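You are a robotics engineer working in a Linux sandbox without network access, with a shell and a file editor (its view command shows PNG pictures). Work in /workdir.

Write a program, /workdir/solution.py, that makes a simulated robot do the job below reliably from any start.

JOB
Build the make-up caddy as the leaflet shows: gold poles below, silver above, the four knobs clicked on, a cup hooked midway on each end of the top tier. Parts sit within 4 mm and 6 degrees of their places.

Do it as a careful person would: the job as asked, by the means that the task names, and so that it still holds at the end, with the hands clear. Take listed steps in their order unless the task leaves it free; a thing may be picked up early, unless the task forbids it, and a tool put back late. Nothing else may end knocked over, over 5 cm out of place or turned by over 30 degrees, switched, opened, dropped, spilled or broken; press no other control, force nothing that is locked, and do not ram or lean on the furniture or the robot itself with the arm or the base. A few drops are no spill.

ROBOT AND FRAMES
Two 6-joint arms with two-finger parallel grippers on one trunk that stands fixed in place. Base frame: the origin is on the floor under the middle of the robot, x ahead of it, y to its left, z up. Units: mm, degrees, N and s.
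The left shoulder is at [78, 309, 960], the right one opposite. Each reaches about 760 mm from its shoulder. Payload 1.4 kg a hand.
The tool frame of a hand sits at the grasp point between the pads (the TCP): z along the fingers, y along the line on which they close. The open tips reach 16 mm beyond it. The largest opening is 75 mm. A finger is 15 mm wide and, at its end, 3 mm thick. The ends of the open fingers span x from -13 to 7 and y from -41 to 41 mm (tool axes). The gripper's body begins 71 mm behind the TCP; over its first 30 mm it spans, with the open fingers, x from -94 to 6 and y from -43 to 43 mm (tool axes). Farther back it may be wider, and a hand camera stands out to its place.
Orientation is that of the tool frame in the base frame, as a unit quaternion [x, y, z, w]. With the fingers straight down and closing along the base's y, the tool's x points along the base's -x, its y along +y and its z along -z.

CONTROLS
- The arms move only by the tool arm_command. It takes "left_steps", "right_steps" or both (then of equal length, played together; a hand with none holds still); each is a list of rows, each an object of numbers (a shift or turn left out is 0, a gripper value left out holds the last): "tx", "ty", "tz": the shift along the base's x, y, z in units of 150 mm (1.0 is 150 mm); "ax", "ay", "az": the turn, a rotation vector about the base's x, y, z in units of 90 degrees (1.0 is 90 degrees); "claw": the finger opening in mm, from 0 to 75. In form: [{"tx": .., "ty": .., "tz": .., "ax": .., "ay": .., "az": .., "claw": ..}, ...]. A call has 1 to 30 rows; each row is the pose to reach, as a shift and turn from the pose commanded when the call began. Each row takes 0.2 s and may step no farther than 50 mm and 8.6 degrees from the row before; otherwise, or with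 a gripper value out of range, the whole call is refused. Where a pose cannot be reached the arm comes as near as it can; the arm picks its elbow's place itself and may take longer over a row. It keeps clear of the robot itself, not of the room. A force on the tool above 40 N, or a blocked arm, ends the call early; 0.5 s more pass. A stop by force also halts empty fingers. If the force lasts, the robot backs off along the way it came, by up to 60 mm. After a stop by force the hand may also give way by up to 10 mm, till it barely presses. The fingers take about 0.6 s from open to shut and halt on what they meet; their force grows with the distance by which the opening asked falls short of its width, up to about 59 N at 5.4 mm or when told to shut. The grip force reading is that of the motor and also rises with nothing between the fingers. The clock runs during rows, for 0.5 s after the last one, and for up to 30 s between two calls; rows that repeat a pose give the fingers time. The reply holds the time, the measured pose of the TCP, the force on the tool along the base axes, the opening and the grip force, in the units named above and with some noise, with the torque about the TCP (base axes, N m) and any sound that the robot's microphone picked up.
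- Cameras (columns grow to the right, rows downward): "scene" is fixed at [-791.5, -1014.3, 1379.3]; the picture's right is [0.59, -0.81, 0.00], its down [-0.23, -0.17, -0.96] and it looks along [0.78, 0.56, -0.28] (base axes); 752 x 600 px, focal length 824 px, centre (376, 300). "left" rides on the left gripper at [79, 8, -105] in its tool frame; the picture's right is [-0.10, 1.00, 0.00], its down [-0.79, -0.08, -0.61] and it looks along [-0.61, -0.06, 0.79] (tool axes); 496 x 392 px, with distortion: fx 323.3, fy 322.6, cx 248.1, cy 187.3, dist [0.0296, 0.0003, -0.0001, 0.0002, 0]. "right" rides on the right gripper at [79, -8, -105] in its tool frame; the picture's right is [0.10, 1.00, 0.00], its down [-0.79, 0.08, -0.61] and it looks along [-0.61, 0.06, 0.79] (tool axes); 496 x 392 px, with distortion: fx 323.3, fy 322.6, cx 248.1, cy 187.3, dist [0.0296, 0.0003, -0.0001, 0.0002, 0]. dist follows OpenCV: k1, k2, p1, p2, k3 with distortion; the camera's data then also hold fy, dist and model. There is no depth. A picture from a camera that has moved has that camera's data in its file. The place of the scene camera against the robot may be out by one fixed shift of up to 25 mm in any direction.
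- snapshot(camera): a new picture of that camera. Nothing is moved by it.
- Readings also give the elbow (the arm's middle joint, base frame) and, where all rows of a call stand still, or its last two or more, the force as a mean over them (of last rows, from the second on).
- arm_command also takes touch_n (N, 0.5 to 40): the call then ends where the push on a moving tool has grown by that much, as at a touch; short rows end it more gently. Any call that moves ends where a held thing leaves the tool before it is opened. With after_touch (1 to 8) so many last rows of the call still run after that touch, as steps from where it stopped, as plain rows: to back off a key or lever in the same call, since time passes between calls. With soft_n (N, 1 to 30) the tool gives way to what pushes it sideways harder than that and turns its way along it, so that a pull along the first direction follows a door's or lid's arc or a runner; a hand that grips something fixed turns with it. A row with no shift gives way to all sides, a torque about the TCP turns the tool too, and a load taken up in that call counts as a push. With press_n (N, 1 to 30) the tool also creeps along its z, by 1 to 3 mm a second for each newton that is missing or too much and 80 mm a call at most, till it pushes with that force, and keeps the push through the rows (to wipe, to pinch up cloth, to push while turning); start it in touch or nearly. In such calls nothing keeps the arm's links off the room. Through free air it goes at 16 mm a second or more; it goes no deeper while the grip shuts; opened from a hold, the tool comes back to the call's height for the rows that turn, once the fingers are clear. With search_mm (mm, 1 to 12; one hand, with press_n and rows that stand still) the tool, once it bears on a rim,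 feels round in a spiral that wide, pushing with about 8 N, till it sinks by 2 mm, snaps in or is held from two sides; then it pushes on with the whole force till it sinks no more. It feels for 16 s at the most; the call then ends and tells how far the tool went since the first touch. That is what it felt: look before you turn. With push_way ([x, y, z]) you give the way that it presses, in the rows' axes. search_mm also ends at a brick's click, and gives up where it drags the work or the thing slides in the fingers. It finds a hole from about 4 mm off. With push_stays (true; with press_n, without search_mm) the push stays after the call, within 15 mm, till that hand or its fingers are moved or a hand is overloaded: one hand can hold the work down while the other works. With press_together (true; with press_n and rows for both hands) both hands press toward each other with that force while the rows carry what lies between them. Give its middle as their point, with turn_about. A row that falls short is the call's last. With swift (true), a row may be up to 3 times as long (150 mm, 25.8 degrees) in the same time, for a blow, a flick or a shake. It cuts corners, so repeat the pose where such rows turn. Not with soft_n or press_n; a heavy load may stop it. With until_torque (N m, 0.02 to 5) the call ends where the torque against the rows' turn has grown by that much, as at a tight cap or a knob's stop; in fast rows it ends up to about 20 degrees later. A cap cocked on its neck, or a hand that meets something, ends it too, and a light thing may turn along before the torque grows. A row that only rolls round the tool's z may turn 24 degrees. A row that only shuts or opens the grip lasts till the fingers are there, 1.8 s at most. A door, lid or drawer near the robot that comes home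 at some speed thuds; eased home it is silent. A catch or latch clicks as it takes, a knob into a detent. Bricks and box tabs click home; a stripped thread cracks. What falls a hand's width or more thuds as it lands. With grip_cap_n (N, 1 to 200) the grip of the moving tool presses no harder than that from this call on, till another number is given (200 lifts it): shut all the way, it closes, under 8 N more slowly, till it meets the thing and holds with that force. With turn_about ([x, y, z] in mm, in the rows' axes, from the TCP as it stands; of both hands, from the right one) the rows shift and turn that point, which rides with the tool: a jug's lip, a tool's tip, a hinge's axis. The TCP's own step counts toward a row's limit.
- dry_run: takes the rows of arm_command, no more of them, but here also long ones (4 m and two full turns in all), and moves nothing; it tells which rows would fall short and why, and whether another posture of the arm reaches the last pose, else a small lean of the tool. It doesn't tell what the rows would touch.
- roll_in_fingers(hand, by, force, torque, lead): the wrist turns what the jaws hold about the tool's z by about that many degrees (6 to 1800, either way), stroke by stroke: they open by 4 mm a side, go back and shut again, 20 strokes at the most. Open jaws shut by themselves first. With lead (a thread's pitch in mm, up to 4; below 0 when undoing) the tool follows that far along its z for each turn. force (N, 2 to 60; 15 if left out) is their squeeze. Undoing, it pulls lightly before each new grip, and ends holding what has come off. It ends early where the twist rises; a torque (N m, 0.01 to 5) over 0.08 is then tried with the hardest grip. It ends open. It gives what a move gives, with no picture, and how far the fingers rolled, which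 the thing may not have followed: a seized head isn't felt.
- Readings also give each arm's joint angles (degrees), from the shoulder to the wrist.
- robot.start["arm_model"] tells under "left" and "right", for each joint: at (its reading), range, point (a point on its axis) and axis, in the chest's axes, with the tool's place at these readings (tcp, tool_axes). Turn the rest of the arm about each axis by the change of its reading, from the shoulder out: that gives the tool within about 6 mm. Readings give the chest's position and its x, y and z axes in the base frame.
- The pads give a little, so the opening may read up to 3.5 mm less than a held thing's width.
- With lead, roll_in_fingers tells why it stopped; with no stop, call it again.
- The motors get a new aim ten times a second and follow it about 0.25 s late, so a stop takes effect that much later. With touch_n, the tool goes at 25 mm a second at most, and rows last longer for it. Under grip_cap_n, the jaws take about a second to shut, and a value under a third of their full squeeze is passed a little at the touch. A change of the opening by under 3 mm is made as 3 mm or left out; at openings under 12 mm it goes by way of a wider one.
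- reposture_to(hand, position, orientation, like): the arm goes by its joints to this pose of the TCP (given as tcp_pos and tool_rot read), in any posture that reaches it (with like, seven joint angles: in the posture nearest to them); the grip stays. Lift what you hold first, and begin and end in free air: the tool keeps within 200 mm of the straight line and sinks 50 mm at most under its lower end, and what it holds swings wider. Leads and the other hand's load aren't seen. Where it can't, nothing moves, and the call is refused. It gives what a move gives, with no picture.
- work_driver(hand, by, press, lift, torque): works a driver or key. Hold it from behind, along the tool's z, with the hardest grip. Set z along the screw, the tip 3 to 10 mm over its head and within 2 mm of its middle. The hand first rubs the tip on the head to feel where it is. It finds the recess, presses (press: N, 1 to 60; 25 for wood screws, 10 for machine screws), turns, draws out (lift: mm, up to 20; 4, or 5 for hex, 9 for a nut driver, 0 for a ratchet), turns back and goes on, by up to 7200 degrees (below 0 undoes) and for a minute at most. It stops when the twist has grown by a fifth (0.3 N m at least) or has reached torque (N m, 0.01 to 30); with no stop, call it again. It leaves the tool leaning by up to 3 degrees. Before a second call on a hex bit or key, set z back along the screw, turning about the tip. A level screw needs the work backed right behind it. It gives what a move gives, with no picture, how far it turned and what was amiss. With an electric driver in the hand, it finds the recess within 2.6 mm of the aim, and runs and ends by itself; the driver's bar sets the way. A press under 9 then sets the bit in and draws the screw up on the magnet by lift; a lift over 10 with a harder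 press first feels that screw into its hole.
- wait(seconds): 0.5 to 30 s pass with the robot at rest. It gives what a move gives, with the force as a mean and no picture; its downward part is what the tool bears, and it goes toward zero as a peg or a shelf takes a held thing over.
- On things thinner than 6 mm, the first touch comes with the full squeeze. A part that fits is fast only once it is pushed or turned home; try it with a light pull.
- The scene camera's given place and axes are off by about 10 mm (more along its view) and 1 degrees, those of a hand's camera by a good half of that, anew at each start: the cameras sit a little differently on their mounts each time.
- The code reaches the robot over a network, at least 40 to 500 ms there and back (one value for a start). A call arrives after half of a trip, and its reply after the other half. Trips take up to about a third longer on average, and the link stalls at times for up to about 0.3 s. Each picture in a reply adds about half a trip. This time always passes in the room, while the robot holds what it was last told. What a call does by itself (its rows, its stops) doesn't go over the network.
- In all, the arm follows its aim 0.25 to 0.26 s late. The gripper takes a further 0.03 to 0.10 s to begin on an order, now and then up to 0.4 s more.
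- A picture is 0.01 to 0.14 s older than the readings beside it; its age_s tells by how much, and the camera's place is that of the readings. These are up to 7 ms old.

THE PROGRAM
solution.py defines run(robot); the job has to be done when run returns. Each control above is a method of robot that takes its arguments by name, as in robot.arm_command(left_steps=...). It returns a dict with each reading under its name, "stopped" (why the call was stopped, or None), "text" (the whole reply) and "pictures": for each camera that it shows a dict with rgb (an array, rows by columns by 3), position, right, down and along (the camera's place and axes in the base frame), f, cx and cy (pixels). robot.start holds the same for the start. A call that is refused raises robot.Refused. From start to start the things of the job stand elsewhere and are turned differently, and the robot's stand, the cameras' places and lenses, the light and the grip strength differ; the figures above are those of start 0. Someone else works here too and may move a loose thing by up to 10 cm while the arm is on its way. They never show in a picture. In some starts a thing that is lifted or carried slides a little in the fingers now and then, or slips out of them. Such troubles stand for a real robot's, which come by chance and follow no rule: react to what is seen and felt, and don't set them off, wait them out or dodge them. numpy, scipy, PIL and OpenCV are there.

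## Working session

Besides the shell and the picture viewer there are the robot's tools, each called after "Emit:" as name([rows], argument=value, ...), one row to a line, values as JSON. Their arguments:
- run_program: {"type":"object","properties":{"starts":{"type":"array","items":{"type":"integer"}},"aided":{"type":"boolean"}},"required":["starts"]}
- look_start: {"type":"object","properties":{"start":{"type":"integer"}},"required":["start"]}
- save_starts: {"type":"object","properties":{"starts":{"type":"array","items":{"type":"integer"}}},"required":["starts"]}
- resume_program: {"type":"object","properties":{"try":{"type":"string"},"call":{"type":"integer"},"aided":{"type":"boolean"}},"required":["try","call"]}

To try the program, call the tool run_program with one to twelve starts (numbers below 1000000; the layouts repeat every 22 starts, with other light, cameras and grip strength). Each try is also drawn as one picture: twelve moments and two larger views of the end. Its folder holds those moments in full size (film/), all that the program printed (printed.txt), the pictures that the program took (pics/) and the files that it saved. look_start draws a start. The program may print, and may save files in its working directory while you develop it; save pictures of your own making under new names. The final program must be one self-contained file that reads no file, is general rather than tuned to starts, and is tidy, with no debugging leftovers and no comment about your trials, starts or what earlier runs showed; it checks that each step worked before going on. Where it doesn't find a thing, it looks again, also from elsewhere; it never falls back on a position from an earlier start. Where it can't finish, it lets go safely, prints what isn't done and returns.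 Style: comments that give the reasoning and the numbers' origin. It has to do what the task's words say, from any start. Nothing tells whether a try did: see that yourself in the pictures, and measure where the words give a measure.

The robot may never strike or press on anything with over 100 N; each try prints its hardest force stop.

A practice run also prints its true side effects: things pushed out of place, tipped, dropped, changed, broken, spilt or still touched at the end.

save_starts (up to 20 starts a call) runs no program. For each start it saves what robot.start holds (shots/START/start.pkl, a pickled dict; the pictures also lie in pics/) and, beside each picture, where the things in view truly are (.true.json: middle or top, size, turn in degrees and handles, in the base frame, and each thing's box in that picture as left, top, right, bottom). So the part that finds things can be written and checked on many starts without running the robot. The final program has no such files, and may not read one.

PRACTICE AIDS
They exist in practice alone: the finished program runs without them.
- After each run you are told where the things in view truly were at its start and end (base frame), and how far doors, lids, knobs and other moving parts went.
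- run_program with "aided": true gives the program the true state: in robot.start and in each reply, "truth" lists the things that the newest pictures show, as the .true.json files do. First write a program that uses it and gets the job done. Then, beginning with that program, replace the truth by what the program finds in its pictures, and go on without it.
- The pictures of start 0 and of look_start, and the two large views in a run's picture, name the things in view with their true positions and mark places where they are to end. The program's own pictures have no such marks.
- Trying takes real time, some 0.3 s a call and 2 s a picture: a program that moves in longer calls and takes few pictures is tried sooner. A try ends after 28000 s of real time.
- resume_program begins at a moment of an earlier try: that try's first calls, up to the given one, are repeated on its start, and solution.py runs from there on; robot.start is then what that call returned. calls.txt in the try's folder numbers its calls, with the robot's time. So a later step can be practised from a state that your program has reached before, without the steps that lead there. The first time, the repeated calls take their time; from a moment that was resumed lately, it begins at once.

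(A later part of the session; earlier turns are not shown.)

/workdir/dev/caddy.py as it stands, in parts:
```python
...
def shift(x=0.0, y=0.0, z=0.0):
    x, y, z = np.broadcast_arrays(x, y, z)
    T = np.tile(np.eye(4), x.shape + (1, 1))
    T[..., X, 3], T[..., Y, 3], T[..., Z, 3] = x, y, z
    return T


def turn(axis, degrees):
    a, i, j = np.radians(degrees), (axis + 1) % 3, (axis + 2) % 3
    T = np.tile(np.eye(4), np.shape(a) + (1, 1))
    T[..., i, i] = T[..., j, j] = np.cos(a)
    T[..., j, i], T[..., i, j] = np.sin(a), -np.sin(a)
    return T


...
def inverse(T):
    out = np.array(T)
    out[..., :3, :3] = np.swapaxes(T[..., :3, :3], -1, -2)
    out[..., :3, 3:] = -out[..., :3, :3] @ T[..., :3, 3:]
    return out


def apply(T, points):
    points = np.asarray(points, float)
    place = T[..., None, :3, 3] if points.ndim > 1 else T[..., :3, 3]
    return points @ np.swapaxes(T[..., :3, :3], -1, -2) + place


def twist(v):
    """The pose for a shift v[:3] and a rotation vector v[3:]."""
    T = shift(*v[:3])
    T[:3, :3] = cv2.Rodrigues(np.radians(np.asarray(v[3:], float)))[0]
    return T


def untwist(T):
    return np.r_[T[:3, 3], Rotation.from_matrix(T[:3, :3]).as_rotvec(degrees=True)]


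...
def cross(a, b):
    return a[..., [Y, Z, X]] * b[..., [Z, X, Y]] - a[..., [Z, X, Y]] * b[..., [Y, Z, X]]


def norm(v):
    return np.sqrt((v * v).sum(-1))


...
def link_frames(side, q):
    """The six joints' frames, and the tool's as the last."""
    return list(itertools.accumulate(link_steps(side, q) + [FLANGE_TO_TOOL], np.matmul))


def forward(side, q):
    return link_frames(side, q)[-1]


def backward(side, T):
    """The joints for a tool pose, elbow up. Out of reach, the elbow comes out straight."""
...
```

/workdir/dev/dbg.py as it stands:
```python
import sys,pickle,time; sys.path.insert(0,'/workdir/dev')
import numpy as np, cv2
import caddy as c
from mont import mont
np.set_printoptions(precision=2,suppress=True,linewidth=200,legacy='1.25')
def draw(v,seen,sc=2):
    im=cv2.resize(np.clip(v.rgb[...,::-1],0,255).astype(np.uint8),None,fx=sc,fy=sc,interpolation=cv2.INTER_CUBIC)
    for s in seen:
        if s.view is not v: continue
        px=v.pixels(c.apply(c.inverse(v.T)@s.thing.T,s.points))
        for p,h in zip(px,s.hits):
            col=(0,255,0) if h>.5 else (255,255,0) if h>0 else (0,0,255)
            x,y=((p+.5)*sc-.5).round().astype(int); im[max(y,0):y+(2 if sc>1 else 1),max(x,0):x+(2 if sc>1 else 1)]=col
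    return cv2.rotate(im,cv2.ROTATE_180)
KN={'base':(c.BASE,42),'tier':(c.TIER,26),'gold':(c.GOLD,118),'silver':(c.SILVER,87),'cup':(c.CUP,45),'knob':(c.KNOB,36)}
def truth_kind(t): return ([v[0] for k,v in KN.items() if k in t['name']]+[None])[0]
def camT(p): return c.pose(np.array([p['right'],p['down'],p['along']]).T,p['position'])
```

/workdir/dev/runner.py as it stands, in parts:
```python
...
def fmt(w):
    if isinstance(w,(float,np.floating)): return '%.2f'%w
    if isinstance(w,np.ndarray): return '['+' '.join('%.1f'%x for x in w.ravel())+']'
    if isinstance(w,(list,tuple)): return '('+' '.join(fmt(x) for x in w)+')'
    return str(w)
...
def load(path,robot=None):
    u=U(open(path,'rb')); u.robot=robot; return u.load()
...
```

View /workdir/tmp/m.png

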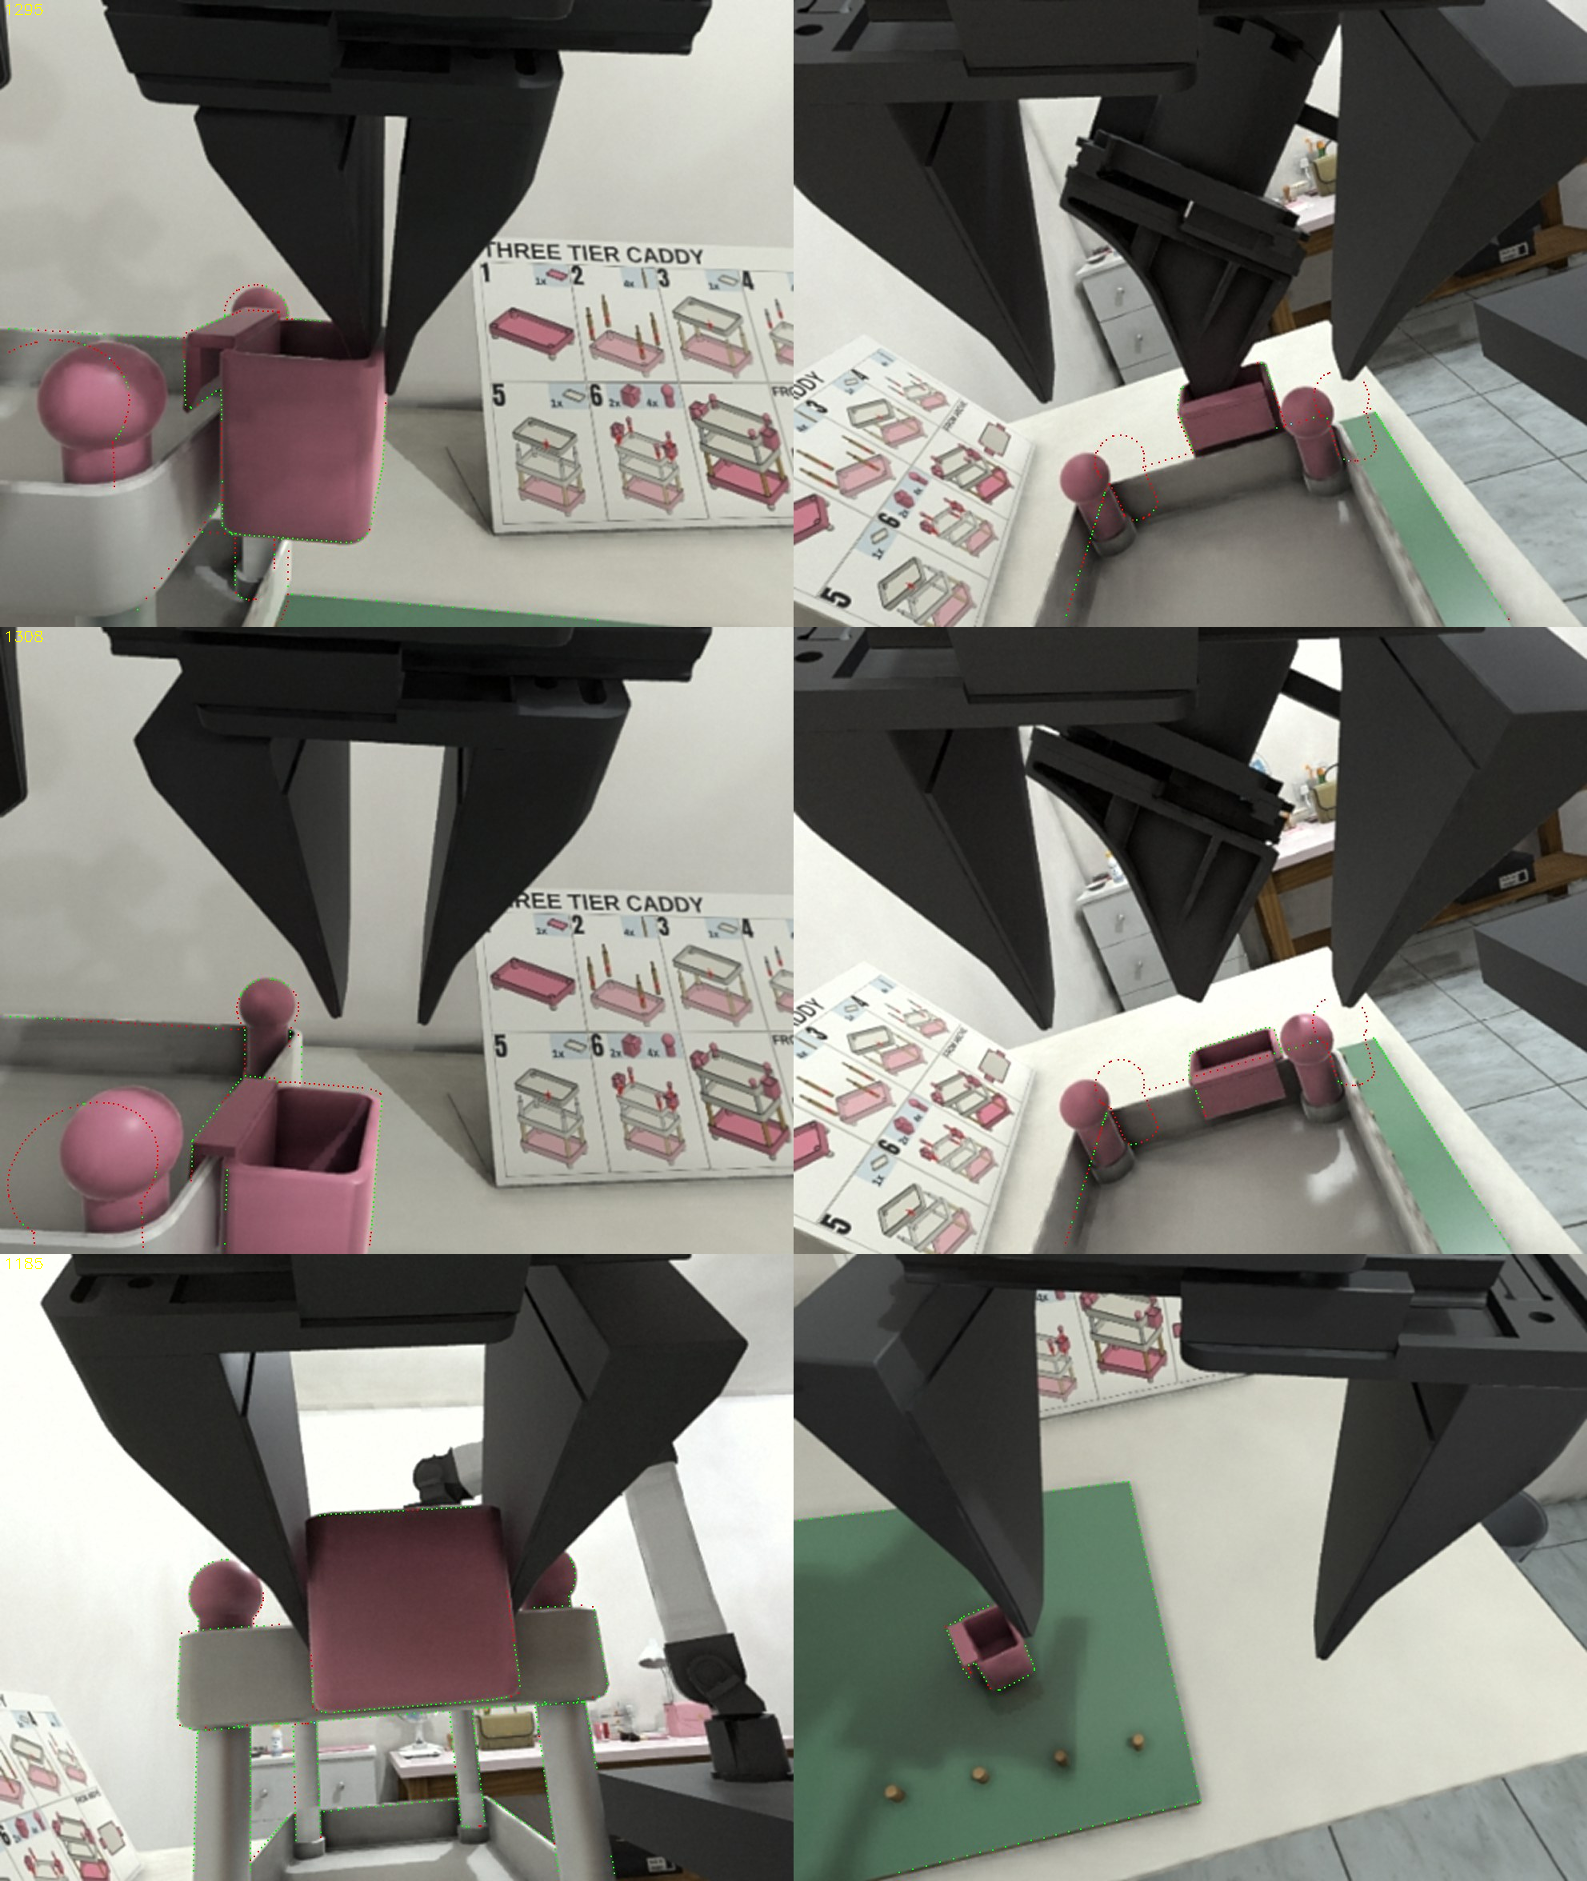

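```bash
cd /workdir; cat > dev/t14.py <<'E'
from runner import *
from caddy import *
def recs(n,run='011'):
    f=open(f'/workdir/runs/{run}_start{n}/rec.pkl','rb')
    while True:
        try: yield pickle.load(f)
        except Exception: return
if __name__=='__main__':
  for n in (1,2,3,8,11,12,16,18):
    S={0:[],1:[]}; O={0:[],1:[]}
    for r in recs(n):
        if r['call']>700: break
        for k,(T,R,off) in enumerate(r['arms']):
            side=(1,-1)[k]; S[k].append(untwist(inverse(forward(side,backward(side,R)+off))@T)); O[k].append(off)
    for k in (0,1):
        s=np.array(S[k]); o=np.array(O[k]); print(n,k,'rms',fmt(np.sqrt((s**2).mean(0))*[1,1,1,10,10,10]),'max',fmt(abs(s).max(0)*[1,1,1,10,10,10]),'off',fmt(o[0]),fmt(o[-1]))
E
cd dev; python3 t14.py; ls ../runs/011_start8/pics | head -5; ls ../runs/011_start8/; cat ../runs/011_start8/pics/$(ls ../runs/011_start8/pics | grep json | sed -n 40p) | head -c 900; head -3 ../runs/011_start8/calls.txt | cut -c1-300
```

```text
1 0 rms [1.7 0.8 1.0 1.5 3.3 1.5] max [3.2 2.3 2.3 4.6 6.5 3.5] off [-0.4 -0.3 -0.2 -1.2 0.1 -1.5] [-0.6 0.0 0.1 -1.6 0.0 -1.6]
1 1 rms [1.2 1.0 0.8 1.1 2.4 1.4] max [3.2 2.4 1.9 2.3 5.8 2.7] off [-0.0 0.4 -0.6 0.8 -1.5 0.9] [-0.1 0.4 -0.0 0.3 -1.6 0.8]
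2 0 rms [1.6 0.8 1.1 1.5 1.6 1.1] max [4.2 2.2 2.3 3.2 4.2 3.0] off [-0.5 -0.0 -0.6 -3.4 -0.4 4.2] [-0.6 0.1 -0.1 -3.9 -0.5 4.4]
2 1 rms [2.3 1.1 1.2 2.3 2.1 1.4] max [5.2 2.8 2.6 5.5 5.1 3.5] off [-1.0 0.1 -1.1 -1.3 -0.5 -0.2] [-1.0 0.1 -0.3 -1.8 -0.5 -0.3]
3 0 rms [1.7 0.7 0.7 1.0 2.6 1.9] max [4.2 2.6 1.5 2.8 5.5 4.8] off [0.8 0.3 -0.8 0.6 0.1 -0.8] [1.0 0.7 -0.2 0.2 -0.0 -0.7]
3 1 rms [1.6 0.6 0.9 1.2 1.2 1.8] max [3.5 2.0 2.2 2.4 3.4 5.0] off [0.3 -0.3 -0.2 -1.6 0.4 -2.4] [0.4 0.1 0.1 -1.9 0.6 -2.2]
8 0 rms [1.3 0.8 0.9 1.7 1.7 1.1] max [2.6 1.8 2.0 4.7 4.0 2.6] off [-1.6 0.2 -1.1 -1.5 2.3 3.3] [-1.6 0.0 -0.0 -2.2 2.3 3.3]
8 1 rms [1.8 0.9 0.5 1.3 2.1 1.5] max [3.8 2.3 1.3 3.0 4.7 3.8] off [-1.0 0.3 -0.9 1.4 -1.1 -2.2] [-1.0 0.3 -0.2 1.1 -1.0 -2.0]
11 0 rms [1.4 0.7 0.9 1.3 1.4 1.3] max [3.4 2.5 2.3 2.9 3.1 3.8] off [-0.4 0.7 -1.7 1.4 -0.3 -4.5] [-0.5 0.3 -0.0 0.3 -0.3 -4.3]
11 1 rms [1.1 0.9 0.8 1.2 1.8 1.6] max [4.3 1.9 1.7 3.2 4.1 4.9] off [-0.5 0.2 -0.3 2.0 -0.9 -2.3] [-0.5 0.5 0.0 1.6 -0.9 -2.0]
12 0 rms [1.2 0.7 0.9 0.8 1.4 1.0] max [3.3 1.9 1.6 2.1 4.3 1.9] off [-1.6 -0.1 -0.5 -0.6 -0.0 -0.7] [-2.0 0.2 -0.1 -0.9 0.0 -0.5]
12 1 rms [1.3 1.0 0.8 1.5 1.8 2.1] max [3.9 2.3 1.9 5.8 4.2 5.1] off [-2.4 0.4 -0.0 4.1 1.0 2.9] [-2.5 0.3 0.8 3.8 1.1 2.8]
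16 0 rms [1.2 0.7 1.0 2.1 2.6 1.0] max [3.4 2.0 2.2 5.2 7.5 2.8] off [-1.9 0.5 -1.5 -0.6 0.3 -0.4] [-2.1 0.4 -0.9 -0.9 0.4 -0.3]
16 1 rms [1.6 1.3 0.6 1.3 2.2 1.4] max [4.2 3.7 1.8 3.2 5.1 3.3] off [-2.0 0.4 -0.3 3.6 0.1 1.9] [-2.4 0.3 0.4 3.4 0.2 2.0]
18 0 rms [2.3 0.7 1.3 1.2 2.1 1.2] max [4.0 2.1 3.1 3.2 4.2 4.0] off [0.7 0.5 -1.5 0.3 -0.8 0.1] [0.7 0.5 -0.2 -0.7 -1.0 -0.1]
18 1 rms [1.8 0.8 0.9 1.3 1.8 1.2] max [6.0 2.0 2.1 3.5 5.7 2.3] off [-0.3 0.4 -0.9 -0.9 0.8 -1.3] [-0.3 0.7 -0.2 -1.4 1.1 -1.1]
000_left.json
000_left.png
000_right.json
000_right.png
000_scene.json
caddy_used.py
calls.log
calls.txt
ck
film
film.png
log.txt
ov
pics
printed.txt
rec.pkl
solution.py
truth.log
{"position": [446.5, -268.0, 939.7], "right": [0.995, 0.0843, 0.0536], "down": [0.0524, -0.8977, 0.4375], "along": [0.0849, -0.4324, -0.8976], "f": 323.3, "cx": 248.1, "cy": 187.3, "fy": 322.6, "dist": [0.0296, 0.0003, -0.0001, 0.0002, 0], "model": "radial", "age_s": 0.03}1 2.2 s arm_command
2 3.8 s arm_command
3 3.8 s snapshot
```

```bash
cd /workdir; cat > dev/t15.py <<'E'
from t14 import *
from scipy.optimize import least_squares
D={}
for n in (1,2,3,8,11,12,16,18):
    rows={0:[],1:[]}
    for r in recs(n):
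        if r['call']>(700 if n in(16,18) else 1000): break
        M=r['known'][0][1]
        for k,(T,R,off) in enumerate(r['arms']):
            side=(1,-1)[k]; q=backward(side,R); s=untwist(inverse(forward(side,q+off))@T)
            if norm(s[:3])<.3 or min([v for _,v in r['merits']]+[1])<.55: continue
            if rows[k] and norm((q-rows[k][-1][0])*SWING)<120: rows[k].pop()
            rows[k].append((q,inverse(M)@T,M))
    D[n]=rows
def torques(side,q):
    F=link_frames(side,q); pts=[(1,apply(F[1],[0,0,140]),1.0),(2,apply(F[2],[20,0,110]),1.0),(3,apply(F[3],[20,0,-50]),.45),(4,apply(F[4],[0,0,-20]),.35),(5,apply(F[6],[-35,0,-110]),.9)]
    out=[]
    for j,ax in enumerate(JOINT_AXES):
        out.append(sum((F[j][...,:3,ax]*cross(p-F[j][...,:3,3],np.array([0,0,-9.81*m/1000]))).sum(-1) for l,p,m in pts if l>=j))
    return np.stack(out,-1)
keys=[(n,k) for n in D for k in (0,1)]; ns=list(D)
A={}
for n,k in keys:
    q=np.array([r[0] for r in D[n][k]]); A[n,k]=(q,np.array([r[1] for r in D[n][k]]),torques((1,-1)[k],q))
print([len(A[x][0]) for x in keys]); tq=np.concatenate([A[x][2] for x in keys]); print(np.percentile(tq,[2,25,50,75,98],axis=0))
def res(p,mode,raw=False):
    a,b=p[:6]*mode[0],p[6:12]*mode[1]; out=[];R=[]
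    for i,(n,k) in enumerate(keys):
        q,Tm,t=A[n,k]; o=p[12+12*i:18+12*i]; m=p[18+12*i:24+12*i]; w=p[12+12*len(keys)+3*ns.index(n):][:3]
        M0=D[n][0][0][2]; M=shift(M0[0,3]+w[0],M0[1,3]+w[1],754)@turn(Z,np.degrees(np.arctan2(M0[1,0],M0[0,0]))+w[2])
        E=inverse(forward((1,-1)[k],q+o+a*t+b*np.tanh(t/[1,.2,.2,.05,.05,.05]))@twist(m))@M@Tm
        e=np.c_[E[:,:3,3],Rotation.from_matrix(E[:,:3,:3]).as_rotvec(degrees=True)]; R.append(e)
        out+=[(e/[1,1,1,.2,.2,.2]).ravel(),o/3,m/[1,1,1,.3,.3,.3]]
    return R if raw else np.concatenate(out+[p[:12]/10])
for mode in ((0,0),(1,0),(1,1)):
    s=least_squares(res,np.zeros(12+12*len(keys)+3*len(ns)),args=(mode,),loss='soft_l1',max_nfev=8); R=np.concatenate(res(s.x,mode,True))
    print(mode,'rms',np.sqrt((R**2).mean(0)),'p99',np.percentile(abs(R),99,axis=0),'\n a',s.x[:6].round(3).tolist(),'b',s.x[6:12].round(3).tolist()); print(' offs sd',s.x[12:12+12*len(keys)].reshape(-1,12)[:,:6].std(0),'mean',s.x[12:12+12*len(keys)].reshape(-1,12).mean(0))
E
cd dev; time python3 t15.py
```

```text
[24, 32, 29, 31, 21, 18, 35, 31, 25, 37, 30, 35, 15, 23, 18, 18]
[[ 0.    3.68  4.1  -0.2  -0.32 -0.02]
 [ 0.    7.12  5.28  0.45 -0.14 -0.  ]
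 [ 0.    8.96  5.86  0.9  -0.01 -0.  ]
 [ 0.   10.93  6.27  1.09  0.11  0.  ]
 [ 0.   13.37  6.59  1.46  0.38  0.02]]
(0, 0) rms [1.67 1.23 1.22 0.24 0.28 0.21] p99 [5.18 3.76 3.19 0.89 0.79 0.55] 
 a [0.0, 0.0, 0.0, 0.0, 0.0, 0.0] b [0.0, 0.0, 0.0, 0.0, 0.0, 0.0]
 offs sd [0.96 0.17 0.66 1.41 0.85 1.22] mean [-0.77 -0.07 -0.12 -0.09 -0.03 -0.07  0.11 -0.03 -0.15 -0.04 -0.07  0.08]
(1, 0) rms [1.6  1.33 1.2  0.25 0.29 0.37] p99 [4.71 3.74 3.3  0.85 0.75 1.09] 
 a [0.0, 0.02, -0.019, 0.366, 0.414, 0.042] b [0.0, -0.0, 0.0, -0.0, 0.0, -0.0]
 offs sd [0.98 0.2  0.68 1.39 0.84 1.3 ] mean [-0.79 -0.21 -0.13 -0.21 -0.04 -0.08  0.09 -0.04 -0.1  -0.05 -0.19  0.1 ]
(1, 1) rms [1.53 1.24 1.1  0.24 0.27 0.37] p99 [4.37 3.14 3.18 0.77 0.71 1.16] 
 a [0.0, 0.03, 0.084, 0.156, -0.019, 0.01] b [-0.0, -0.341, -0.625, 0.129, 0.1, 0.218]
 offs sd [0.98 0.2  0.67 1.41 0.85 1.31] mean [-0.79 -0.02 -0.04 -0.19 -0.03 -0.08  0.08 -0.04 -0.06 -0.05 -0.17  0.09]
real	0m37.796s
user	0m37.404s
sys	0m0.272s
```

```bash
cd /workdir/dev; sed -i "s/loss='soft_l1',max_nfev=8/method='lm',max_nfev=1500/" t15.py; time python3 t15.py
```

```text
[24, 32, 29, 31, 21, 18, 35, 31, 25, 37, 30, 35, 15, 23, 18, 18]
[[ 0.    3.68  4.1  -0.2  -0.32 -0.02]
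 [ 0.    7.12  5.28  0.45 -0.14 -0.  ]
 [ 0.    8.96  5.86  0.9  -0.01 -0.  ]
 [ 0.   10.93  6.27  1.09  0.11  0.  ]
 [ 0.   13.37  6.59  1.46  0.38  0.02]]
(0, 0) rms [1.3  0.86 0.9  0.2  0.25 0.18] p99 [4.21 2.23 2.31 0.61 0.65 0.47] 
 a [0.0, 0.0, 0.0, 0.0, 0.0, 0.0] b [0.0, 0.0, 0.0, 0.0, 0.0, 0.0]
 offs sd [1.1  0.24 0.44 1.85 0.96 2.21] mean [-0.83  0.08 -0.09 -0.27 -0.02 -0.15  0.51 -0.04 -1.7   0.01 -0.06  0.  ]
(1, 0) rms [1.14 0.81 0.82 0.19 0.22 0.19] p99 [3.38 2.19 2.23 0.68 0.54 0.46] 
 a [0.0, 0.034, 0.074, 0.157, 0.036, 0.672] b [0.0, 0.0, 0.0, 0.0, 0.0, 0.0]
 offs sd [1.09 0.26 0.44 1.85 0.96 2.21] mean [-0.83 -0.41 -0.36 -0.37 -0.01 -0.15  0.36 -0.1  -1.26  0.03 -0.09  0.01]
(1, 1) rms [1.13 0.8  0.82 0.19 0.22 0.18] p99 [3.38 2.17 2.21 0.68 0.52 0.46] 
 a [0.0, 0.036, 0.071, 0.091, -0.39, 0.874] b [0.0, -0.392, -0.344, 0.102, 0.101, -0.007]
 offs sd [1.09 0.25 0.44 1.84 0.96 2.21] mean [-0.83 -0.03 -0.   -0.41 -0.01 -0.15  0.37 -0.1  -1.25  0.02 -0.09  0.01]
real	0m34.212s
user	0m33.967s
sys	0m0.232s
```

```bash
cd /workdir; awk '$1>=95 && $1<=175' runs/011_start18/log.txt | grep -v "merit" | cut -c1-130 | head -70; cd runs/011_start18/ov; ls | sed -n 8,32p | tr '\n' ' '
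```

```text
95 159     look ((base 0.90))
95 159   rests [0.5 0.1 -0.3 -0.5 -0.2 0.2]
96 159 done base cpu 28.98
96 159 == gold pole 1
96 159 prepare cup [367.4 -198.5 775.0] False 0.23
96 159 prepare cup [363.3 267.4 775.8] False 0.26
96 159 prepare knob [351.2 147.2 763.5] False 0.12
96 159 prepare knob [325.1 -124.1 763.5] False 1.85
96 159 prepare knob [391.4 415.3 763.0] False 0.28
96 159 prepare knob [247.6 132.6 762.7] False 0.30
96 159  direct (0.05 0.27 0.46 0.07) right
99 166     refit gold pole 0.34 0.76
99 166     look ((gold pole 0.76))
99 166   pick gold pole [0.7 4.2 0.3 1.2 -0.2 -0.0]
101 169     look ((gold pole 0.57))
101 169   pick gold pole [0.3 4.1 0.3 1.5 -0.1 -0.0]
102 173   at [0.2 0.5 -0.3 0.4 -0.0 0.3] [-0.1 -1.6 -0.8]
103 174   width 12.90 14
106 177     refit gold pole 0.44 0.64
106 177     look ((gold pole 0.64))
106 177   held [-1.7 -0.3 7.4 -2.2 0.9 -3.0] 12.90
106 177   watch -4.10 1 [-290.9 482.7 319.7]
107 177     look ((base 0.50))
110 184     look ((gold pole 0.73) (base 0.50))
110 184   hover [-2.1 -0.0 7.1 -2.4 0.9 -2.9]
114 189     look ((gold pole 0.72) (base 0.91))
114 189   gap 12 [3.6 2.1 32.5 0.1 0.1 -0.0] [3.1 1.4 1.7 0.1 0.2 -0.0]
118 192     look ((gold pole 0.71) (base 0.93))
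118 192   gap 3 [-0.9 -0.2 21.9 0.1 0.5 -0.0] [-0.5 0.4 0.3 0.0 0.3 -0.0]
119 194   push [0.0 0.0 -5.0 0.1 -0.2 -0.2] 872.20 [-0.3 -0.3 -0.3] 0.08 
120 195   push [0.0 0.6 -4.8 -0.0 -0.2 -0.3] 867.45 [0.2 -0.7 0.6] 0.34 
121 196   push [2.4 1.1 -1.4 0.3 -0.5 -0.3] 866.07 [-3.3 -0.9 5.7] 3.91 
122 197   eased [2.9 1.6 12.4 0.3 -0.8 0.0] [0.9 1.0 -0.7] False 
125 198     look ((gold pole 0.77) (base 0.92))
125 198   hover [-2.5 -0.1 7.7 -2.6 1.7 -2.8]
127 198     look ((gold pole 0.77) (base 0.92))
127 198   gap 12 [1.6 1.9 32.3 0.3 -0.4 0.0] [0.1 0.1 0.2 0.0 -0.0 0.0]
131 202     look ((gold pole 0.76) (base 0.92))
131 202   gap 3 [-1.6 -0.4 21.5 -0.2 0.4 -0.0] [-0.3 0.9 0.3 0.1 0.0 -0.0]
134 205   push [-1.2 -0.3 -3.5 -0.2 0.2 0.0] 874.33 [-0.1 -0.4 -0.2] 1.50 
135 206   push [-0.1 0.2 -4.5 0.0 -0.2 0.1] 869.74 [-0.3 0.7 -0.1] 1.98 
136 207   push [1.0 0.6 -3.2 0.2 -0.3 0.1] 866.52 [-0.5 -0.9 1.0] 3.73 
137 208   push [4.4 1.6 -0.8 0.5 -1.1 -0.3] 865.74 [-3.2 -1.6 6.9] 7.84 
138 210   eased [2.4 0.6 14.4 0.2 -0.6 0.0] [0.9 0.8 -0.7] False 
141 211     look ((gold pole 0.77) (base 0.92))
141 211   hover [-3.4 -0.0 7.6 -2.7 2.7 -2.8]
143 211     look ((gold pole 0.76) (base 0.92))
143 211   gap 12 [-0.3 0.2 33.0 -0.3 0.5 -0.0] [0.2 0.1 0.2 0.1 -0.1 0.0]
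147 215     look ((gold pole 0.75) (base 0.92))
147 215   gap 3 [0.4 1.2 23.1 0.0 0.2 -0.0] [-0.2 -0.0 0.6 0.0 0.2 -0.0]
148 217   push [-0.3 -0.6 -5.5 0.1 0.2 0.1] 872.09 [0.7 -0.4 0.1] -0.45 
149 218   push [-1.0 -0.5 -4.9 -0.1 0.4 0.2] 867.12 [-1.3 -1.2 2.3] -0.33 
150 219   push [3.7 3.4 -0.5 0.5 -1.1 -0.0] 866.57 [-0.8 -0.3 3.9] 4.19 
151 220   push [4.6 1.7 -1.0 0.7 -1.4 -0.2] 865.90 [-2.1 -0.3 5.7] 8.13 
152 221   eased [2.8 0.3 13.6 -0.1 -0.4 0.0] [-0.2 0.8 -0.6] False 
155 223     look ((gold pole 0.77) (base 0.92))
155 223   hover [-5.1 0.1 5.8 -2.5 5.1 -2.9]
158 225     look ((gold pole 0.80) (base 0.92))
158 225   gap 12 [-2.9 -1.4 31.7 -0.0 0.8 -0.0] [-0.3 0.6 0.1 -0.0 0.1 -0.0]
161 226     look ((gold pole 0.76) (base 0.92))
161 226   gap 3 [-0.3 -0.8 24.1 0.3 -0.5 0.0] [0.1 0.8 0.8 0.1 0.0 -0.0]
165 229     look ((gold pole 0.72) (base 0.80))
165 229   gap 3 [-0.6 -1.5 22.1 -0.0 0.1 -0.0] [-0.5 0.2 -0.1 0.0 0.1 -0.0]
167 232   push [-1.8 -1.2 -3.8 -0.3 0.4 -0.2] 870.01 [0.3 0.1 0.1] 1.26 
168 233   push [2.0 0.7 -2.3 0.3 -0.7 0.0] 867.66 [0.4 1.5 1.5] 3.99 
169 234   push [2.5 1.3 -2.0 0.7 -1.1 0.1] 865.79 [-2.5 -0.5 9.3] 6.86 
170 235   eased [-1.5 -2.3 17.9 0.2 0.0 -0.0] [-0.1 0.2 -0.4] False 
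171 236 TROUBLE gold pole 1 the gold pole does not go home
172 236 done gold pole 1 cpu 42.86
173 238 == gold pole 1
0061.jpg 0063.jpg 0066.jpg 0072.jpg 0075.jpg 0078.jpg 0085.jpg 0087.jpg 0090.jpg 0095.jpg 0099.jpg 0101.jpg 0106.jpg 0107.jpg 0110.jpg 0114.jpg 0118.jpg 0125.jpg 0127.jpg 0131.jpg 0141.jpg 0143.jpg 0147.jpg 0155.jpg 0158.jpg 
```

```bash
cd /workdir; cat > dev/summ.py <<'E'
import sys,re,glob
for d in sys.argv[1:]:
    out=[]; cur=None
    for l in open(d+'/log.txt'):
        w=l.split()
        if len(w)<3: continue
        if w[2]=='==': out.append('|'+w[3][0]+(w[3][1] if w[3][0]=='b' else '')+w[-1][0]*(w[-1].isdigit()))
        elif w[2]=='watch': out.append('' if float(w[3])>-.9 else '(w%.0f)'%float(w[3]))
        elif w[2]=='eased': out.append('+' if 'True' in l else '-')
        elif w[2]=='detour': out.append('d')
        elif w[2]=='refit': out.append('r')
        elif w[2]=='TROUBLE': out.append('!'+w[-1][:5])
        elif w[2]=='LIMIT': out.append(' LIMIT')
        last=w
    print(d.split('/')[-1],''.join(out)[:420],last[:2])
E
python3 dev/summ.py runs/011_start*
```

```text
011_start1 |badr|g1dr!moved|g1dr!knobr|g1drr+|g2+|g3rrr+|g4r(w-5)+|l+|s1+|s2+|s3+|s4rr--rr--!home|s4+|ur+|k1-+|k2!was|k2r!finge|k2dr+|k3-rr-rrr-rrrr-!home|k3rrrr+!was|k4dr+|c1r----!home|c1rrr-+|c2rr-r+ ['1324', '2004']
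011_start11 |badr!moved|badr!finge|baddrr|g1r+|g2+|g3+|g4+|l+|s1+|s2+|s3+|s4+|u+|k1--r+r|k2+|k3!finge|k3drr+|k4drrr!finge|k4dr-+|c1r+|c2+ ['880', '1490']
011_start12 |badrrr|g1(w-4)+|g2+|g3+|g4+|l+|s1+|s2+|s3+|s4+|u+|k1r-+|k2!finge|k2d+|k3-!finge|k3d!hand|k3dr+|k4drrrr+|c1drr+|c2r+ ['908', '1365']
011_start16 |ba|g1rr+|g2rrrrr-rr+|g3r+|g4+|l+|s1+|s2+|s3+|s4+|u+|k1-rr-rr-rr-!home|k1rr--r!one|k1d!hand|k1!hand|k1r!finge|k1drr+|k2rr---r-!home|k2rr-!finge|k2d!hand|k2!finge|k2dr+|k3drrr+|k4!found|k4!found|k4!found|k4!found|k4!found|k4!found|k4!found|k4rr!found|k1rrrrrr!wasrrrrrr!onerrr|k1(w-7)rrr-r-rr-rr-!home|c1r!moved|c1rr!moved|c1r!moved|c1!onerrrrr|c1!wasrrrr|c1!oner!onerrrr|k2rr-rr---!home|k2drr(w-7)r!wasrrrrrr!oner|k2(w-2 ['2633', '5639']
011_start18 |bad|g1rr(w-4)----!home|g1+|g2-r+|g3r----!home|g3r---+|g4-+|l+|s1r+|s2+|s3+|s4+|u+|k1r!finge|k1dr-+|k2!finge|k2dr-!finge|k2d+|k3r!one!one!one!armrr|k1rr!was!one!onerr!one!one!one!oner|g1rrdr----!home|g1d!place|g1----!home|g1----!home|g1d!place|g1----!home|g1---+r!right|g2r!moved|g2r!moved|g2!wasrr|bad!oner|badrr!moved|bar!moved|barr!moved|barr!moved|bar!moved|barr!moved|ba!wasrrrd!placed!place ['2056', '4270']
011_start2 |baddr|g1rrr+|g2rrr+|g3r+|g4+|l+|s1+|s2!pole|s2+|s3+|s4+|u+|k1r+|k2+|k3r-+|k4drrrr!moved|k4+|c1+|c2r+ ['865', '1288']
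011_start3 |badr!finge|bad!place|bad!place|bad!place|ba|g1r-+|g2+|g3+|g4+|l+|s1+|s2+|s3+|s4+|u(w-15)r+|k1d!place|k1d!place|k1d!place|k1d!place|k1d!place|k1d!place|k1d!place|k1d!place|k2d!place|k2d!place|k2d!place|k2d!place|k2d!place|k2d!place|k2d!place|k2d!place|k3d!place|k3d!place|k3d!place|k3d!place|k3d!place|k3d!place|k3d!place|k3d!place|k4d!place|k4d!place|k4d!place|k4d!place|k4d!place|k4d!place|k4d!place|k4d!place|c1d!cupr ['920', '1622']
011_start8 |bad|g1r(w-4)r----!home|g1+|g2-+|g3+|g4+|l+|s1+|s2+|s3+|s4+|u+|k1---r-!home|k1---+|k2+|k3!finge|k3d!finge|k3dr+|k4d!finge|k4d!finge|k4d+|c1+|c2r+ ['1117', '1251']
```

```bash
cd /workdir; awk '$1>=596 && $1<=770' runs/011_start8/log.txt | grep -v "merit" | cut -c1-120 | grep -v "look" | head -120
```

```text
596 650   hover [0.2 -0.5 -2.6 0.2 -3.8 0.4]
600 653   gap 12 [-0.3 -1.1 19.2 0.3 -0.5 0.0] [0.1 -0.4 -1.7 0.3 -0.4 0.0]
604 656   gap 3 [-0.5 0.0 14.7 -0.2 0.3 -0.0] [-0.5 -0.7 -0.2 0.0 0.4 -0.0]
608 658   gap 3 [-0.8 -0.2 10.0 -0.4 0.7 -0.0] [-0.9 -0.8 -0.4 -0.2 0.5 -0.0]
611 663   gap 3 [-0.0 -1.1 11.3 -0.1 0.3 -0.0] [-0.2 -0.9 -0.2 -0.1 0.0 0.0]
613 670   push [0.4 0.6 -2.5 0.0 -0.2 0.1] 989.35 [1.4 -0.9 0.1] 2.51 
614 671   push [0.2 -0.3 -4.7 0.0 -0.0 0.1] 984.66 [-0.2 1.3 1.0] 2.79 
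615 672   push [0.1 -0.6 -4.0 -0.1 -0.3 0.1] 980.68 [-0.2 -0.1 1.5] 3.79 
616 673   push [2.0 -0.9 -0.6 -0.6 -1.2 0.4] 980.13 [0.2 -0.5 3.6] 8.13 
617 675   push [1.4 -0.0 -1.8 0.2 -0.2 -0.2] 978.50 [0.6 0.1 4.1] 24.07 
618 676   push [1.4 -0.1 -0.0 0.2 -0.2 -0.2] 978.50 [-0.2 1.3 5.1] 34.64 
619 677   push [1.5 -0.1 -0.0 0.2 -0.2 -0.2] 978.50 [-1.2 1.4 4.1] 45.20 
620 678   push [1.5 -0.1 -0.0 0.2 -0.2 -0.2] 978.50 [-0.6 1.3 5.0] 55.77 
621 679   push [1.5 -0.1 -0.0 0.2 -0.2 -0.2] 978.50 [-1.4 1.1 5.4] 66.34 
622 680   push [1.5 -0.1 -0.0 0.2 -0.2 -0.2] 978.50 [-0.9 1.5 4.5] 76.90 
623 681   push [1.5 -0.1 -0.0 0.2 -0.2 -0.2] 978.50 [-0.8 1.4 4.0] 87.47 
624 682   push [1.5 -0.1 0.1 0.2 -0.2 -0.2] 978.60 [0.1 1.0 4.2] 98.14 
625 682   push [1.5 -0.2 -0.0 0.2 -0.2 -0.2] 978.60 [-1.3 0.0 4.3] 108.70 
626 684   push [1.5 -0.2 -0.0 0.2 -0.2 -0.2] 978.60 [-0.4 1.3 5.6] 119.27 
627 684   push [1.5 -0.2 -0.0 0.2 -0.2 -0.2] 978.60 [-0.8 0.4 6.2] 129.84 
628 689   eased [68.8 -23.1 116.2 -11.8 -23.0 0.1] [-1.4 1.4 -0.2] False 
631 693   hover [0.7 -0.4 -3.1 0.5 -4.5 0.5]
635 697   gap 12 [-1.2 -0.2 20.1 0.5 -0.1 -0.0] [0.0 -0.5 -1.6 0.1 -0.1 0.0]
639 699   gap 3 [-1.3 -0.8 13.5 -0.4 -0.2 0.0] [-0.4 -0.0 -0.8 -0.0 0.2 -0.0]
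642 703   push [-0.3 -1.0 -4.8 0.1 0.2 0.0] 988.37 [0.1 0.5 0.1] 0.17 
643 704   push [0.3 -0.1 -4.7 0.1 0.1 0.1] 983.60 [0.2 -1.0 0.9] 0.41 
644 705   push [0.3 -0.2 -2.9 -0.3 -0.2 0.2] 980.65 [0.5 -0.2 1.3] 2.44 
645 706   push [2.7 -0.4 -0.9 -0.8 -1.4 0.5] 979.75 [0.6 -0.5 2.8] 6.39 
646 707   push [2.3 0.1 -0.8 -0.1 -0.8 0.6] 979.12 [-1.1 1.5 3.2] 10.51 
647 708   push [1.4 -0.1 -0.8 -0.2 -0.6 0.2] 978.43 [-0.1 0.3 4.0] 26.99 
648 709   push [1.4 -0.1 -0.1 -0.2 -0.6 0.2] 978.43 [-0.1 0.8 4.5] 37.32 
649 710   push [1.4 -0.1 -0.1 -0.2 -0.6 0.2] 978.43 [0.1 1.1 4.3] 47.66 
650 711   push [1.4 -0.1 -0.1 -0.2 -0.6 0.2] 978.43 [-0.7 1.4 4.3] 58.00 
651 712   push [1.4 -0.1 -0.1 -0.2 -0.6 0.2] 978.43 [0.4 0.0 4.0] 68.34 
652 713   push [1.4 -0.1 -0.1 -0.2 -0.6 0.2] 978.43 [0.4 0.8 4.7] 78.68 
653 714   push [1.4 -0.1 -0.1 -0.2 -0.6 0.2] 978.43 [-0.5 0.4 5.2] 89.02 
654 715   push [1.4 -0.2 -0.1 -0.2 -0.6 0.2] 978.43 [-0.2 0.3 4.0] 99.36 
655 716   push [1.4 -0.2 -0.1 -0.2 -0.6 0.2] 978.43 [0.2 0.5 4.0] 109.70 
656 717   push [1.4 -0.2 -0.1 -0.2 -0.6 0.2] 978.43 [-0.4 -0.5 4.2] 120.04 
657 718   push [1.4 -0.2 -0.1 -0.2 -0.6 0.2] 978.43 [-0.1 0.6 5.4] 130.38 
658 722   eased [69.0 -23.1 113.2 -13.8 -27.1 0.1] [-2.4 1.9 -0.3] False 
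662 724   hover [0.4 -0.4 -0.8 0.0 -11.8 0.1]
666 728   gap 12 [-2.4 -2.7 20.0 0.3 0.7 -0.0] [-0.6 -2.5 0.2 0.1 0.5 -0.0]
670 731     refit tier 0.59 0.86
670 731   gap 3 [-2.4 -1.2 12.5 -0.4 -0.6 0.0] [-0.4 -0.7 -1.3 -0.1 -0.5 0.0]
674 734   gap 3 [-2.5 -1.8 15.7 -0.2 0.1 0.0] [-0.7 -0.9 -0.2 -0.0 0.5 -0.0]
678 736   gap 3 [-2.2 -1.5 11.4 -0.3 0.0 0.0] [-0.5 -0.6 -0.8 -0.1 0.0 0.0]
681 739   push [-0.2 0.3 -6.4 0.3 0.1 -0.2] 990.50 [0.8 -1.5 0.2] -1.35 
682 740   push [1.7 -0.8 -0.3 -0.3 -0.6 0.1] 990.19 [1.6 -1.9 2.9] 3.31 
683 741   push [2.0 -0.5 -1.4 -0.5 -1.1 0.2] 988.95 [0.4 -1.4 3.8] 6.84 
684 742   eased [-1.7 1.5 11.1 0.3 -0.3 0.0] [-2.0 2.1 -1.1] False 
685 743 TROUBLE knob 1 the knob does not go home
686 743 done knob 1 cpu 125.42
687 744 == knob 1
687 744  direct (0.37) left
687 744   watch 0.14 157 [-53.2 -224.5 70.9]
691 746   hover [0.2 -0.1 0.3 0.0 -0.7 0.1]
694 748   gap 12 [-1.1 -0.1 20.4 0.5 0.1 -0.0] [0.1 -1.6 -0.4 -0.2 -0.2 0.0]
698 750   gap 3 [0.8 -2.6 17.5 -0.8 -0.8 0.0] [-0.1 -1.0 0.2 -0.1 -0.4 0.0]
702 752   gap 3 [-0.3 -1.5 12.6 0.0 -0.1 0.0] [-0.4 -0.8 -0.1 -0.0 0.0 0.0]
704 754   push [0.3 0.3 -3.2 0.3 0.1 0.1] 989.96 [-2.0 1.3 0.9] 1.86 
705 755   push [4.0 -1.6 -0.4 -0.9 -1.0 0.6] 989.52 [0.3 -0.6 3.8] 6.30 
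706 756   eased [1.9 1.6 10.7 -0.1 -0.2 0.0] [-2.4 1.8 -1.2] False 
709 758   hover [0.3 0.3 -0.4 1.1 -0.1 0.6]
711 758   gap 12 [-0.6 0.6 22.5 -0.1 1.3 -0.0] [0.1 -0.2 0.8 -0.1 -0.0 0.0]
715 761   gap 3 [-1.3 -1.5 9.9 -0.1 0.8 -0.0] [-0.3 -1.0 -0.9 0.0 0.8 -0.0]
719 763   gap 3 [0.2 -0.4 11.2 -0.0 0.2 -0.0] [-0.3 -0.8 -0.2 -0.0 0.3 -0.0]
721 766   push [-0.1 1.5 -3.0 0.3 -0.2 0.3] 990.27 [0.3 -0.4 0.0] 2.02 
722 766   push [1.2 0.7 -0.7 -0.3 -0.6 0.2] 989.56 [-0.6 -0.1 1.4] 6.21 
723 767   push [2.6 -2.0 -0.8 -0.8 -0.9 0.1] 988.92 [-0.3 1.7 2.0] 10.34 
724 768   eased [1.4 0.6 10.4 -0.1 -0.3 0.0] [1.2 -1.9 2.0] False 
727 770   hover [0.7 0.1 -2.5 0.2 7.3 -0.1]
731 772   gap 12 [-0.2 1.1 21.9 0.2 -0.6 -0.0] [0.0 -0.0 0.0 0.2 -0.6 -0.0]
735 774   gap 3 [-0.7 2.6 11.2 0.4 0.4 0.0] [-0.9 -0.7 -0.4 -0.0 0.5 0.0]
739 777   gap 3 [0.6 -0.7 14.1 -0.6 0.1 0.0] [-0.4 -0.8 -0.3 -0.1 0.2 0.0]
742 780   push [-0.7 0.5 -3.6 0.2 -0.0 0.1] 989.56 [-0.9 0.6 0.5] 1.36 
743 781   push [0.7 -0.1 -3.9 -0.3 -0.3 0.2] 985.70 [1.2 -1.3 -0.6] 2.48 
744 782   push [0.8 0.7 -4.5 0.0 -0.3 0.0] 981.30 [-0.7 0.1 0.8] 3.02 
745 783   push [1.8 -1.3 -0.6 -0.2 -0.5 0.1] 980.71 [0.8 -1.1 2.4] 7.37 
746 784   push [3.2 -0.7 -0.6 -0.8 -1.1 0.3] 980.15 [0.9 -1.7 3.7] 11.67 
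747 786   push [0.1 -1.4 -2.1 -0.3 -0.1 0.3] 978.22 [1.2 -0.7 8.1] 27.64 
748 787   push [0.1 -1.4 -0.2 -0.3 -0.1 0.2] 978.02 [1.2 -1.3 8.3] 38.12 
749 788   push [0.1 -1.4 -0.0 -0.3 -0.1 0.2] 978.02 [0.3 -0.1 7.3] 48.80 
750 789   push [0.1 -1.4 -0.0 -0.3 -0.1 0.2] 978.02 [0.9 -0.4 8.5] 59.49 
751 790   push [0.0 -1.4 -0.0 -0.3 -0.1 0.2] 978.02 [0.8 -0.3 7.2] 70.17 
752 791   push [0.0 -1.4 -0.0 -0.3 -0.1 0.2] 978.02 [0.7 -0.5 8.7] 80.86 
753 792   push [0.0 -1.4 -0.0 -0.3 -0.1 0.2] 978.02 [0.0 -0.7 7.6] 91.54 
754 793   push [0.0 -1.4 -0.0 -0.3 -0.1 0.2] 978.02 [0.6 -0.3 7.6] 102.23 
755 794   push [0.0 -1.4 -0.0 -0.3 -0.1 0.2] 978.02 [0.9 -0.5 7.0] 112.91 
756 795   push [-0.1 -1.4 -0.0 -0.3 -0.1 0.2] 978.02 [0.1 0.6 8.0] 123.59 
757 796   push [-0.1 -1.4 -0.0 -0.3 -0.1 0.2] 978.02 [1.2 -0.5 7.9] 134.27 
758 801   eased [52.8 -39.1 115.6 -16.3 -22.1 -0.0] [-0.3 1.3 -0.3] False 
762 802   hover [0.7 -0.0 -0.7 -0.5 0.7 -0.6]
765 806   gap 12 [-5.9 -2.8 21.2 0.7 3.3 0.0] [-5.0 -1.6 -1.0 0.7 4.1 0.0]
769 808   gap 3 [-1.0 -2.5 11.7 -0.1 1.2 0.0] [-1.0 -0.9 -0.9 0.2 0.9 0.0]
```

```bash
cd /workdir; sed -n '/^61[4-9] /p;/^62[78] /p' runs/011_start8/calls.log | cut -c1-220; cat > dev/t16.py <<'E'
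from t14 import *
n,call=int(sys.argv[1]),int(sys.argv[2])
r=[r for r in recs(n,sys.argv[3] if len(sys.argv)>3 else '011') if r['call']<=call][-1]
for k,(T,R,off) in enumerate(r['arms']): print(r['call'],fmt(backward((1,-1)[k],R)),fmt(R[:3,3]),fmt(R[:3,2]*10))
E
cd dev; python3 t16.py 8 613;  python3 t16.py 8 742
```

```text
614 670.6 arm_command left 2 [-0.5 -0.5 -5.0 -0.0 0.2 -0.1]   [545.2, -75.8, 977.2] F [-0.2, 1.3, 1.0] w 19.4 54.7  
615 671.6 arm_command left 2 [-0.2 0.3 -5.0 -0.0 0.0 -0.1]   [545.2, -76.2, 973.2] F [-0.2, -0.1, 1.5] w 19.4 54.5  
616 672.6 arm_command left 2 [-0.2 0.7 -4.9 0.1 0.4 -0.1]   [547.2, -76.5, 972.6] F [0.2, -0.5, 3.6] w 19.4 55.5  
617 674.7 arm_command left 7 [-9.7 4.1 -17.5 3.0 4.6 -1.6]   [546.4, -75.5, 971.0] F [0.6, 0.1, 4.1] w 19.4 55.0  
618 675.7 arm_command left 5 [-5.9 1.8 -10.6 1.2 2.2 -0.5]   [546.4, -75.6, 971.0] F [-0.2, 1.3, 5.1] w 19.4 55.7  
619 676.6 arm_command left 5 [-5.9 1.9 -10.6 1.2 2.2 -0.5]   [546.5, -75.6, 971.0] F [-1.2, 1.4, 4.1] w 19.4 54.9  
627 684.5 arm_command left 5 [-6.0 2.0 -10.6 1.2 2.2 -0.5]   [546.5, -75.7, 971.1] F [-0.8, 0.4, 6.2] w 19.4 55.4  
628 688.8 arm_command left 19 [70.6 -23.2 131.4 -14.6 -27.1 7.3]   [607.9, -95.8, 1083.3] F [-1.4, 1.4, -0.2] w 19.4 55.4  
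611 [-47.1 43.5 64.7 14.6 41.4 19.8] [545.1 -76.5 983.9] [9.1 -0.1 -4.1]
611 [5.5 21.6 76.2 52.2 40.7 67.8] [517.4 -178.3 1026.7] [3.2 6.8 -6.6]
739 [-46.6 42.4 66.1 13.6 39.2 18.4] [545.3 -75.8 986.4] [9.1 -0.4 -4.1]
739 [5.5 21.6 76.4 52.1 40.8 67.8] [517.2 -177.9 1026.4] [3.1 6.9 -6.6]
```

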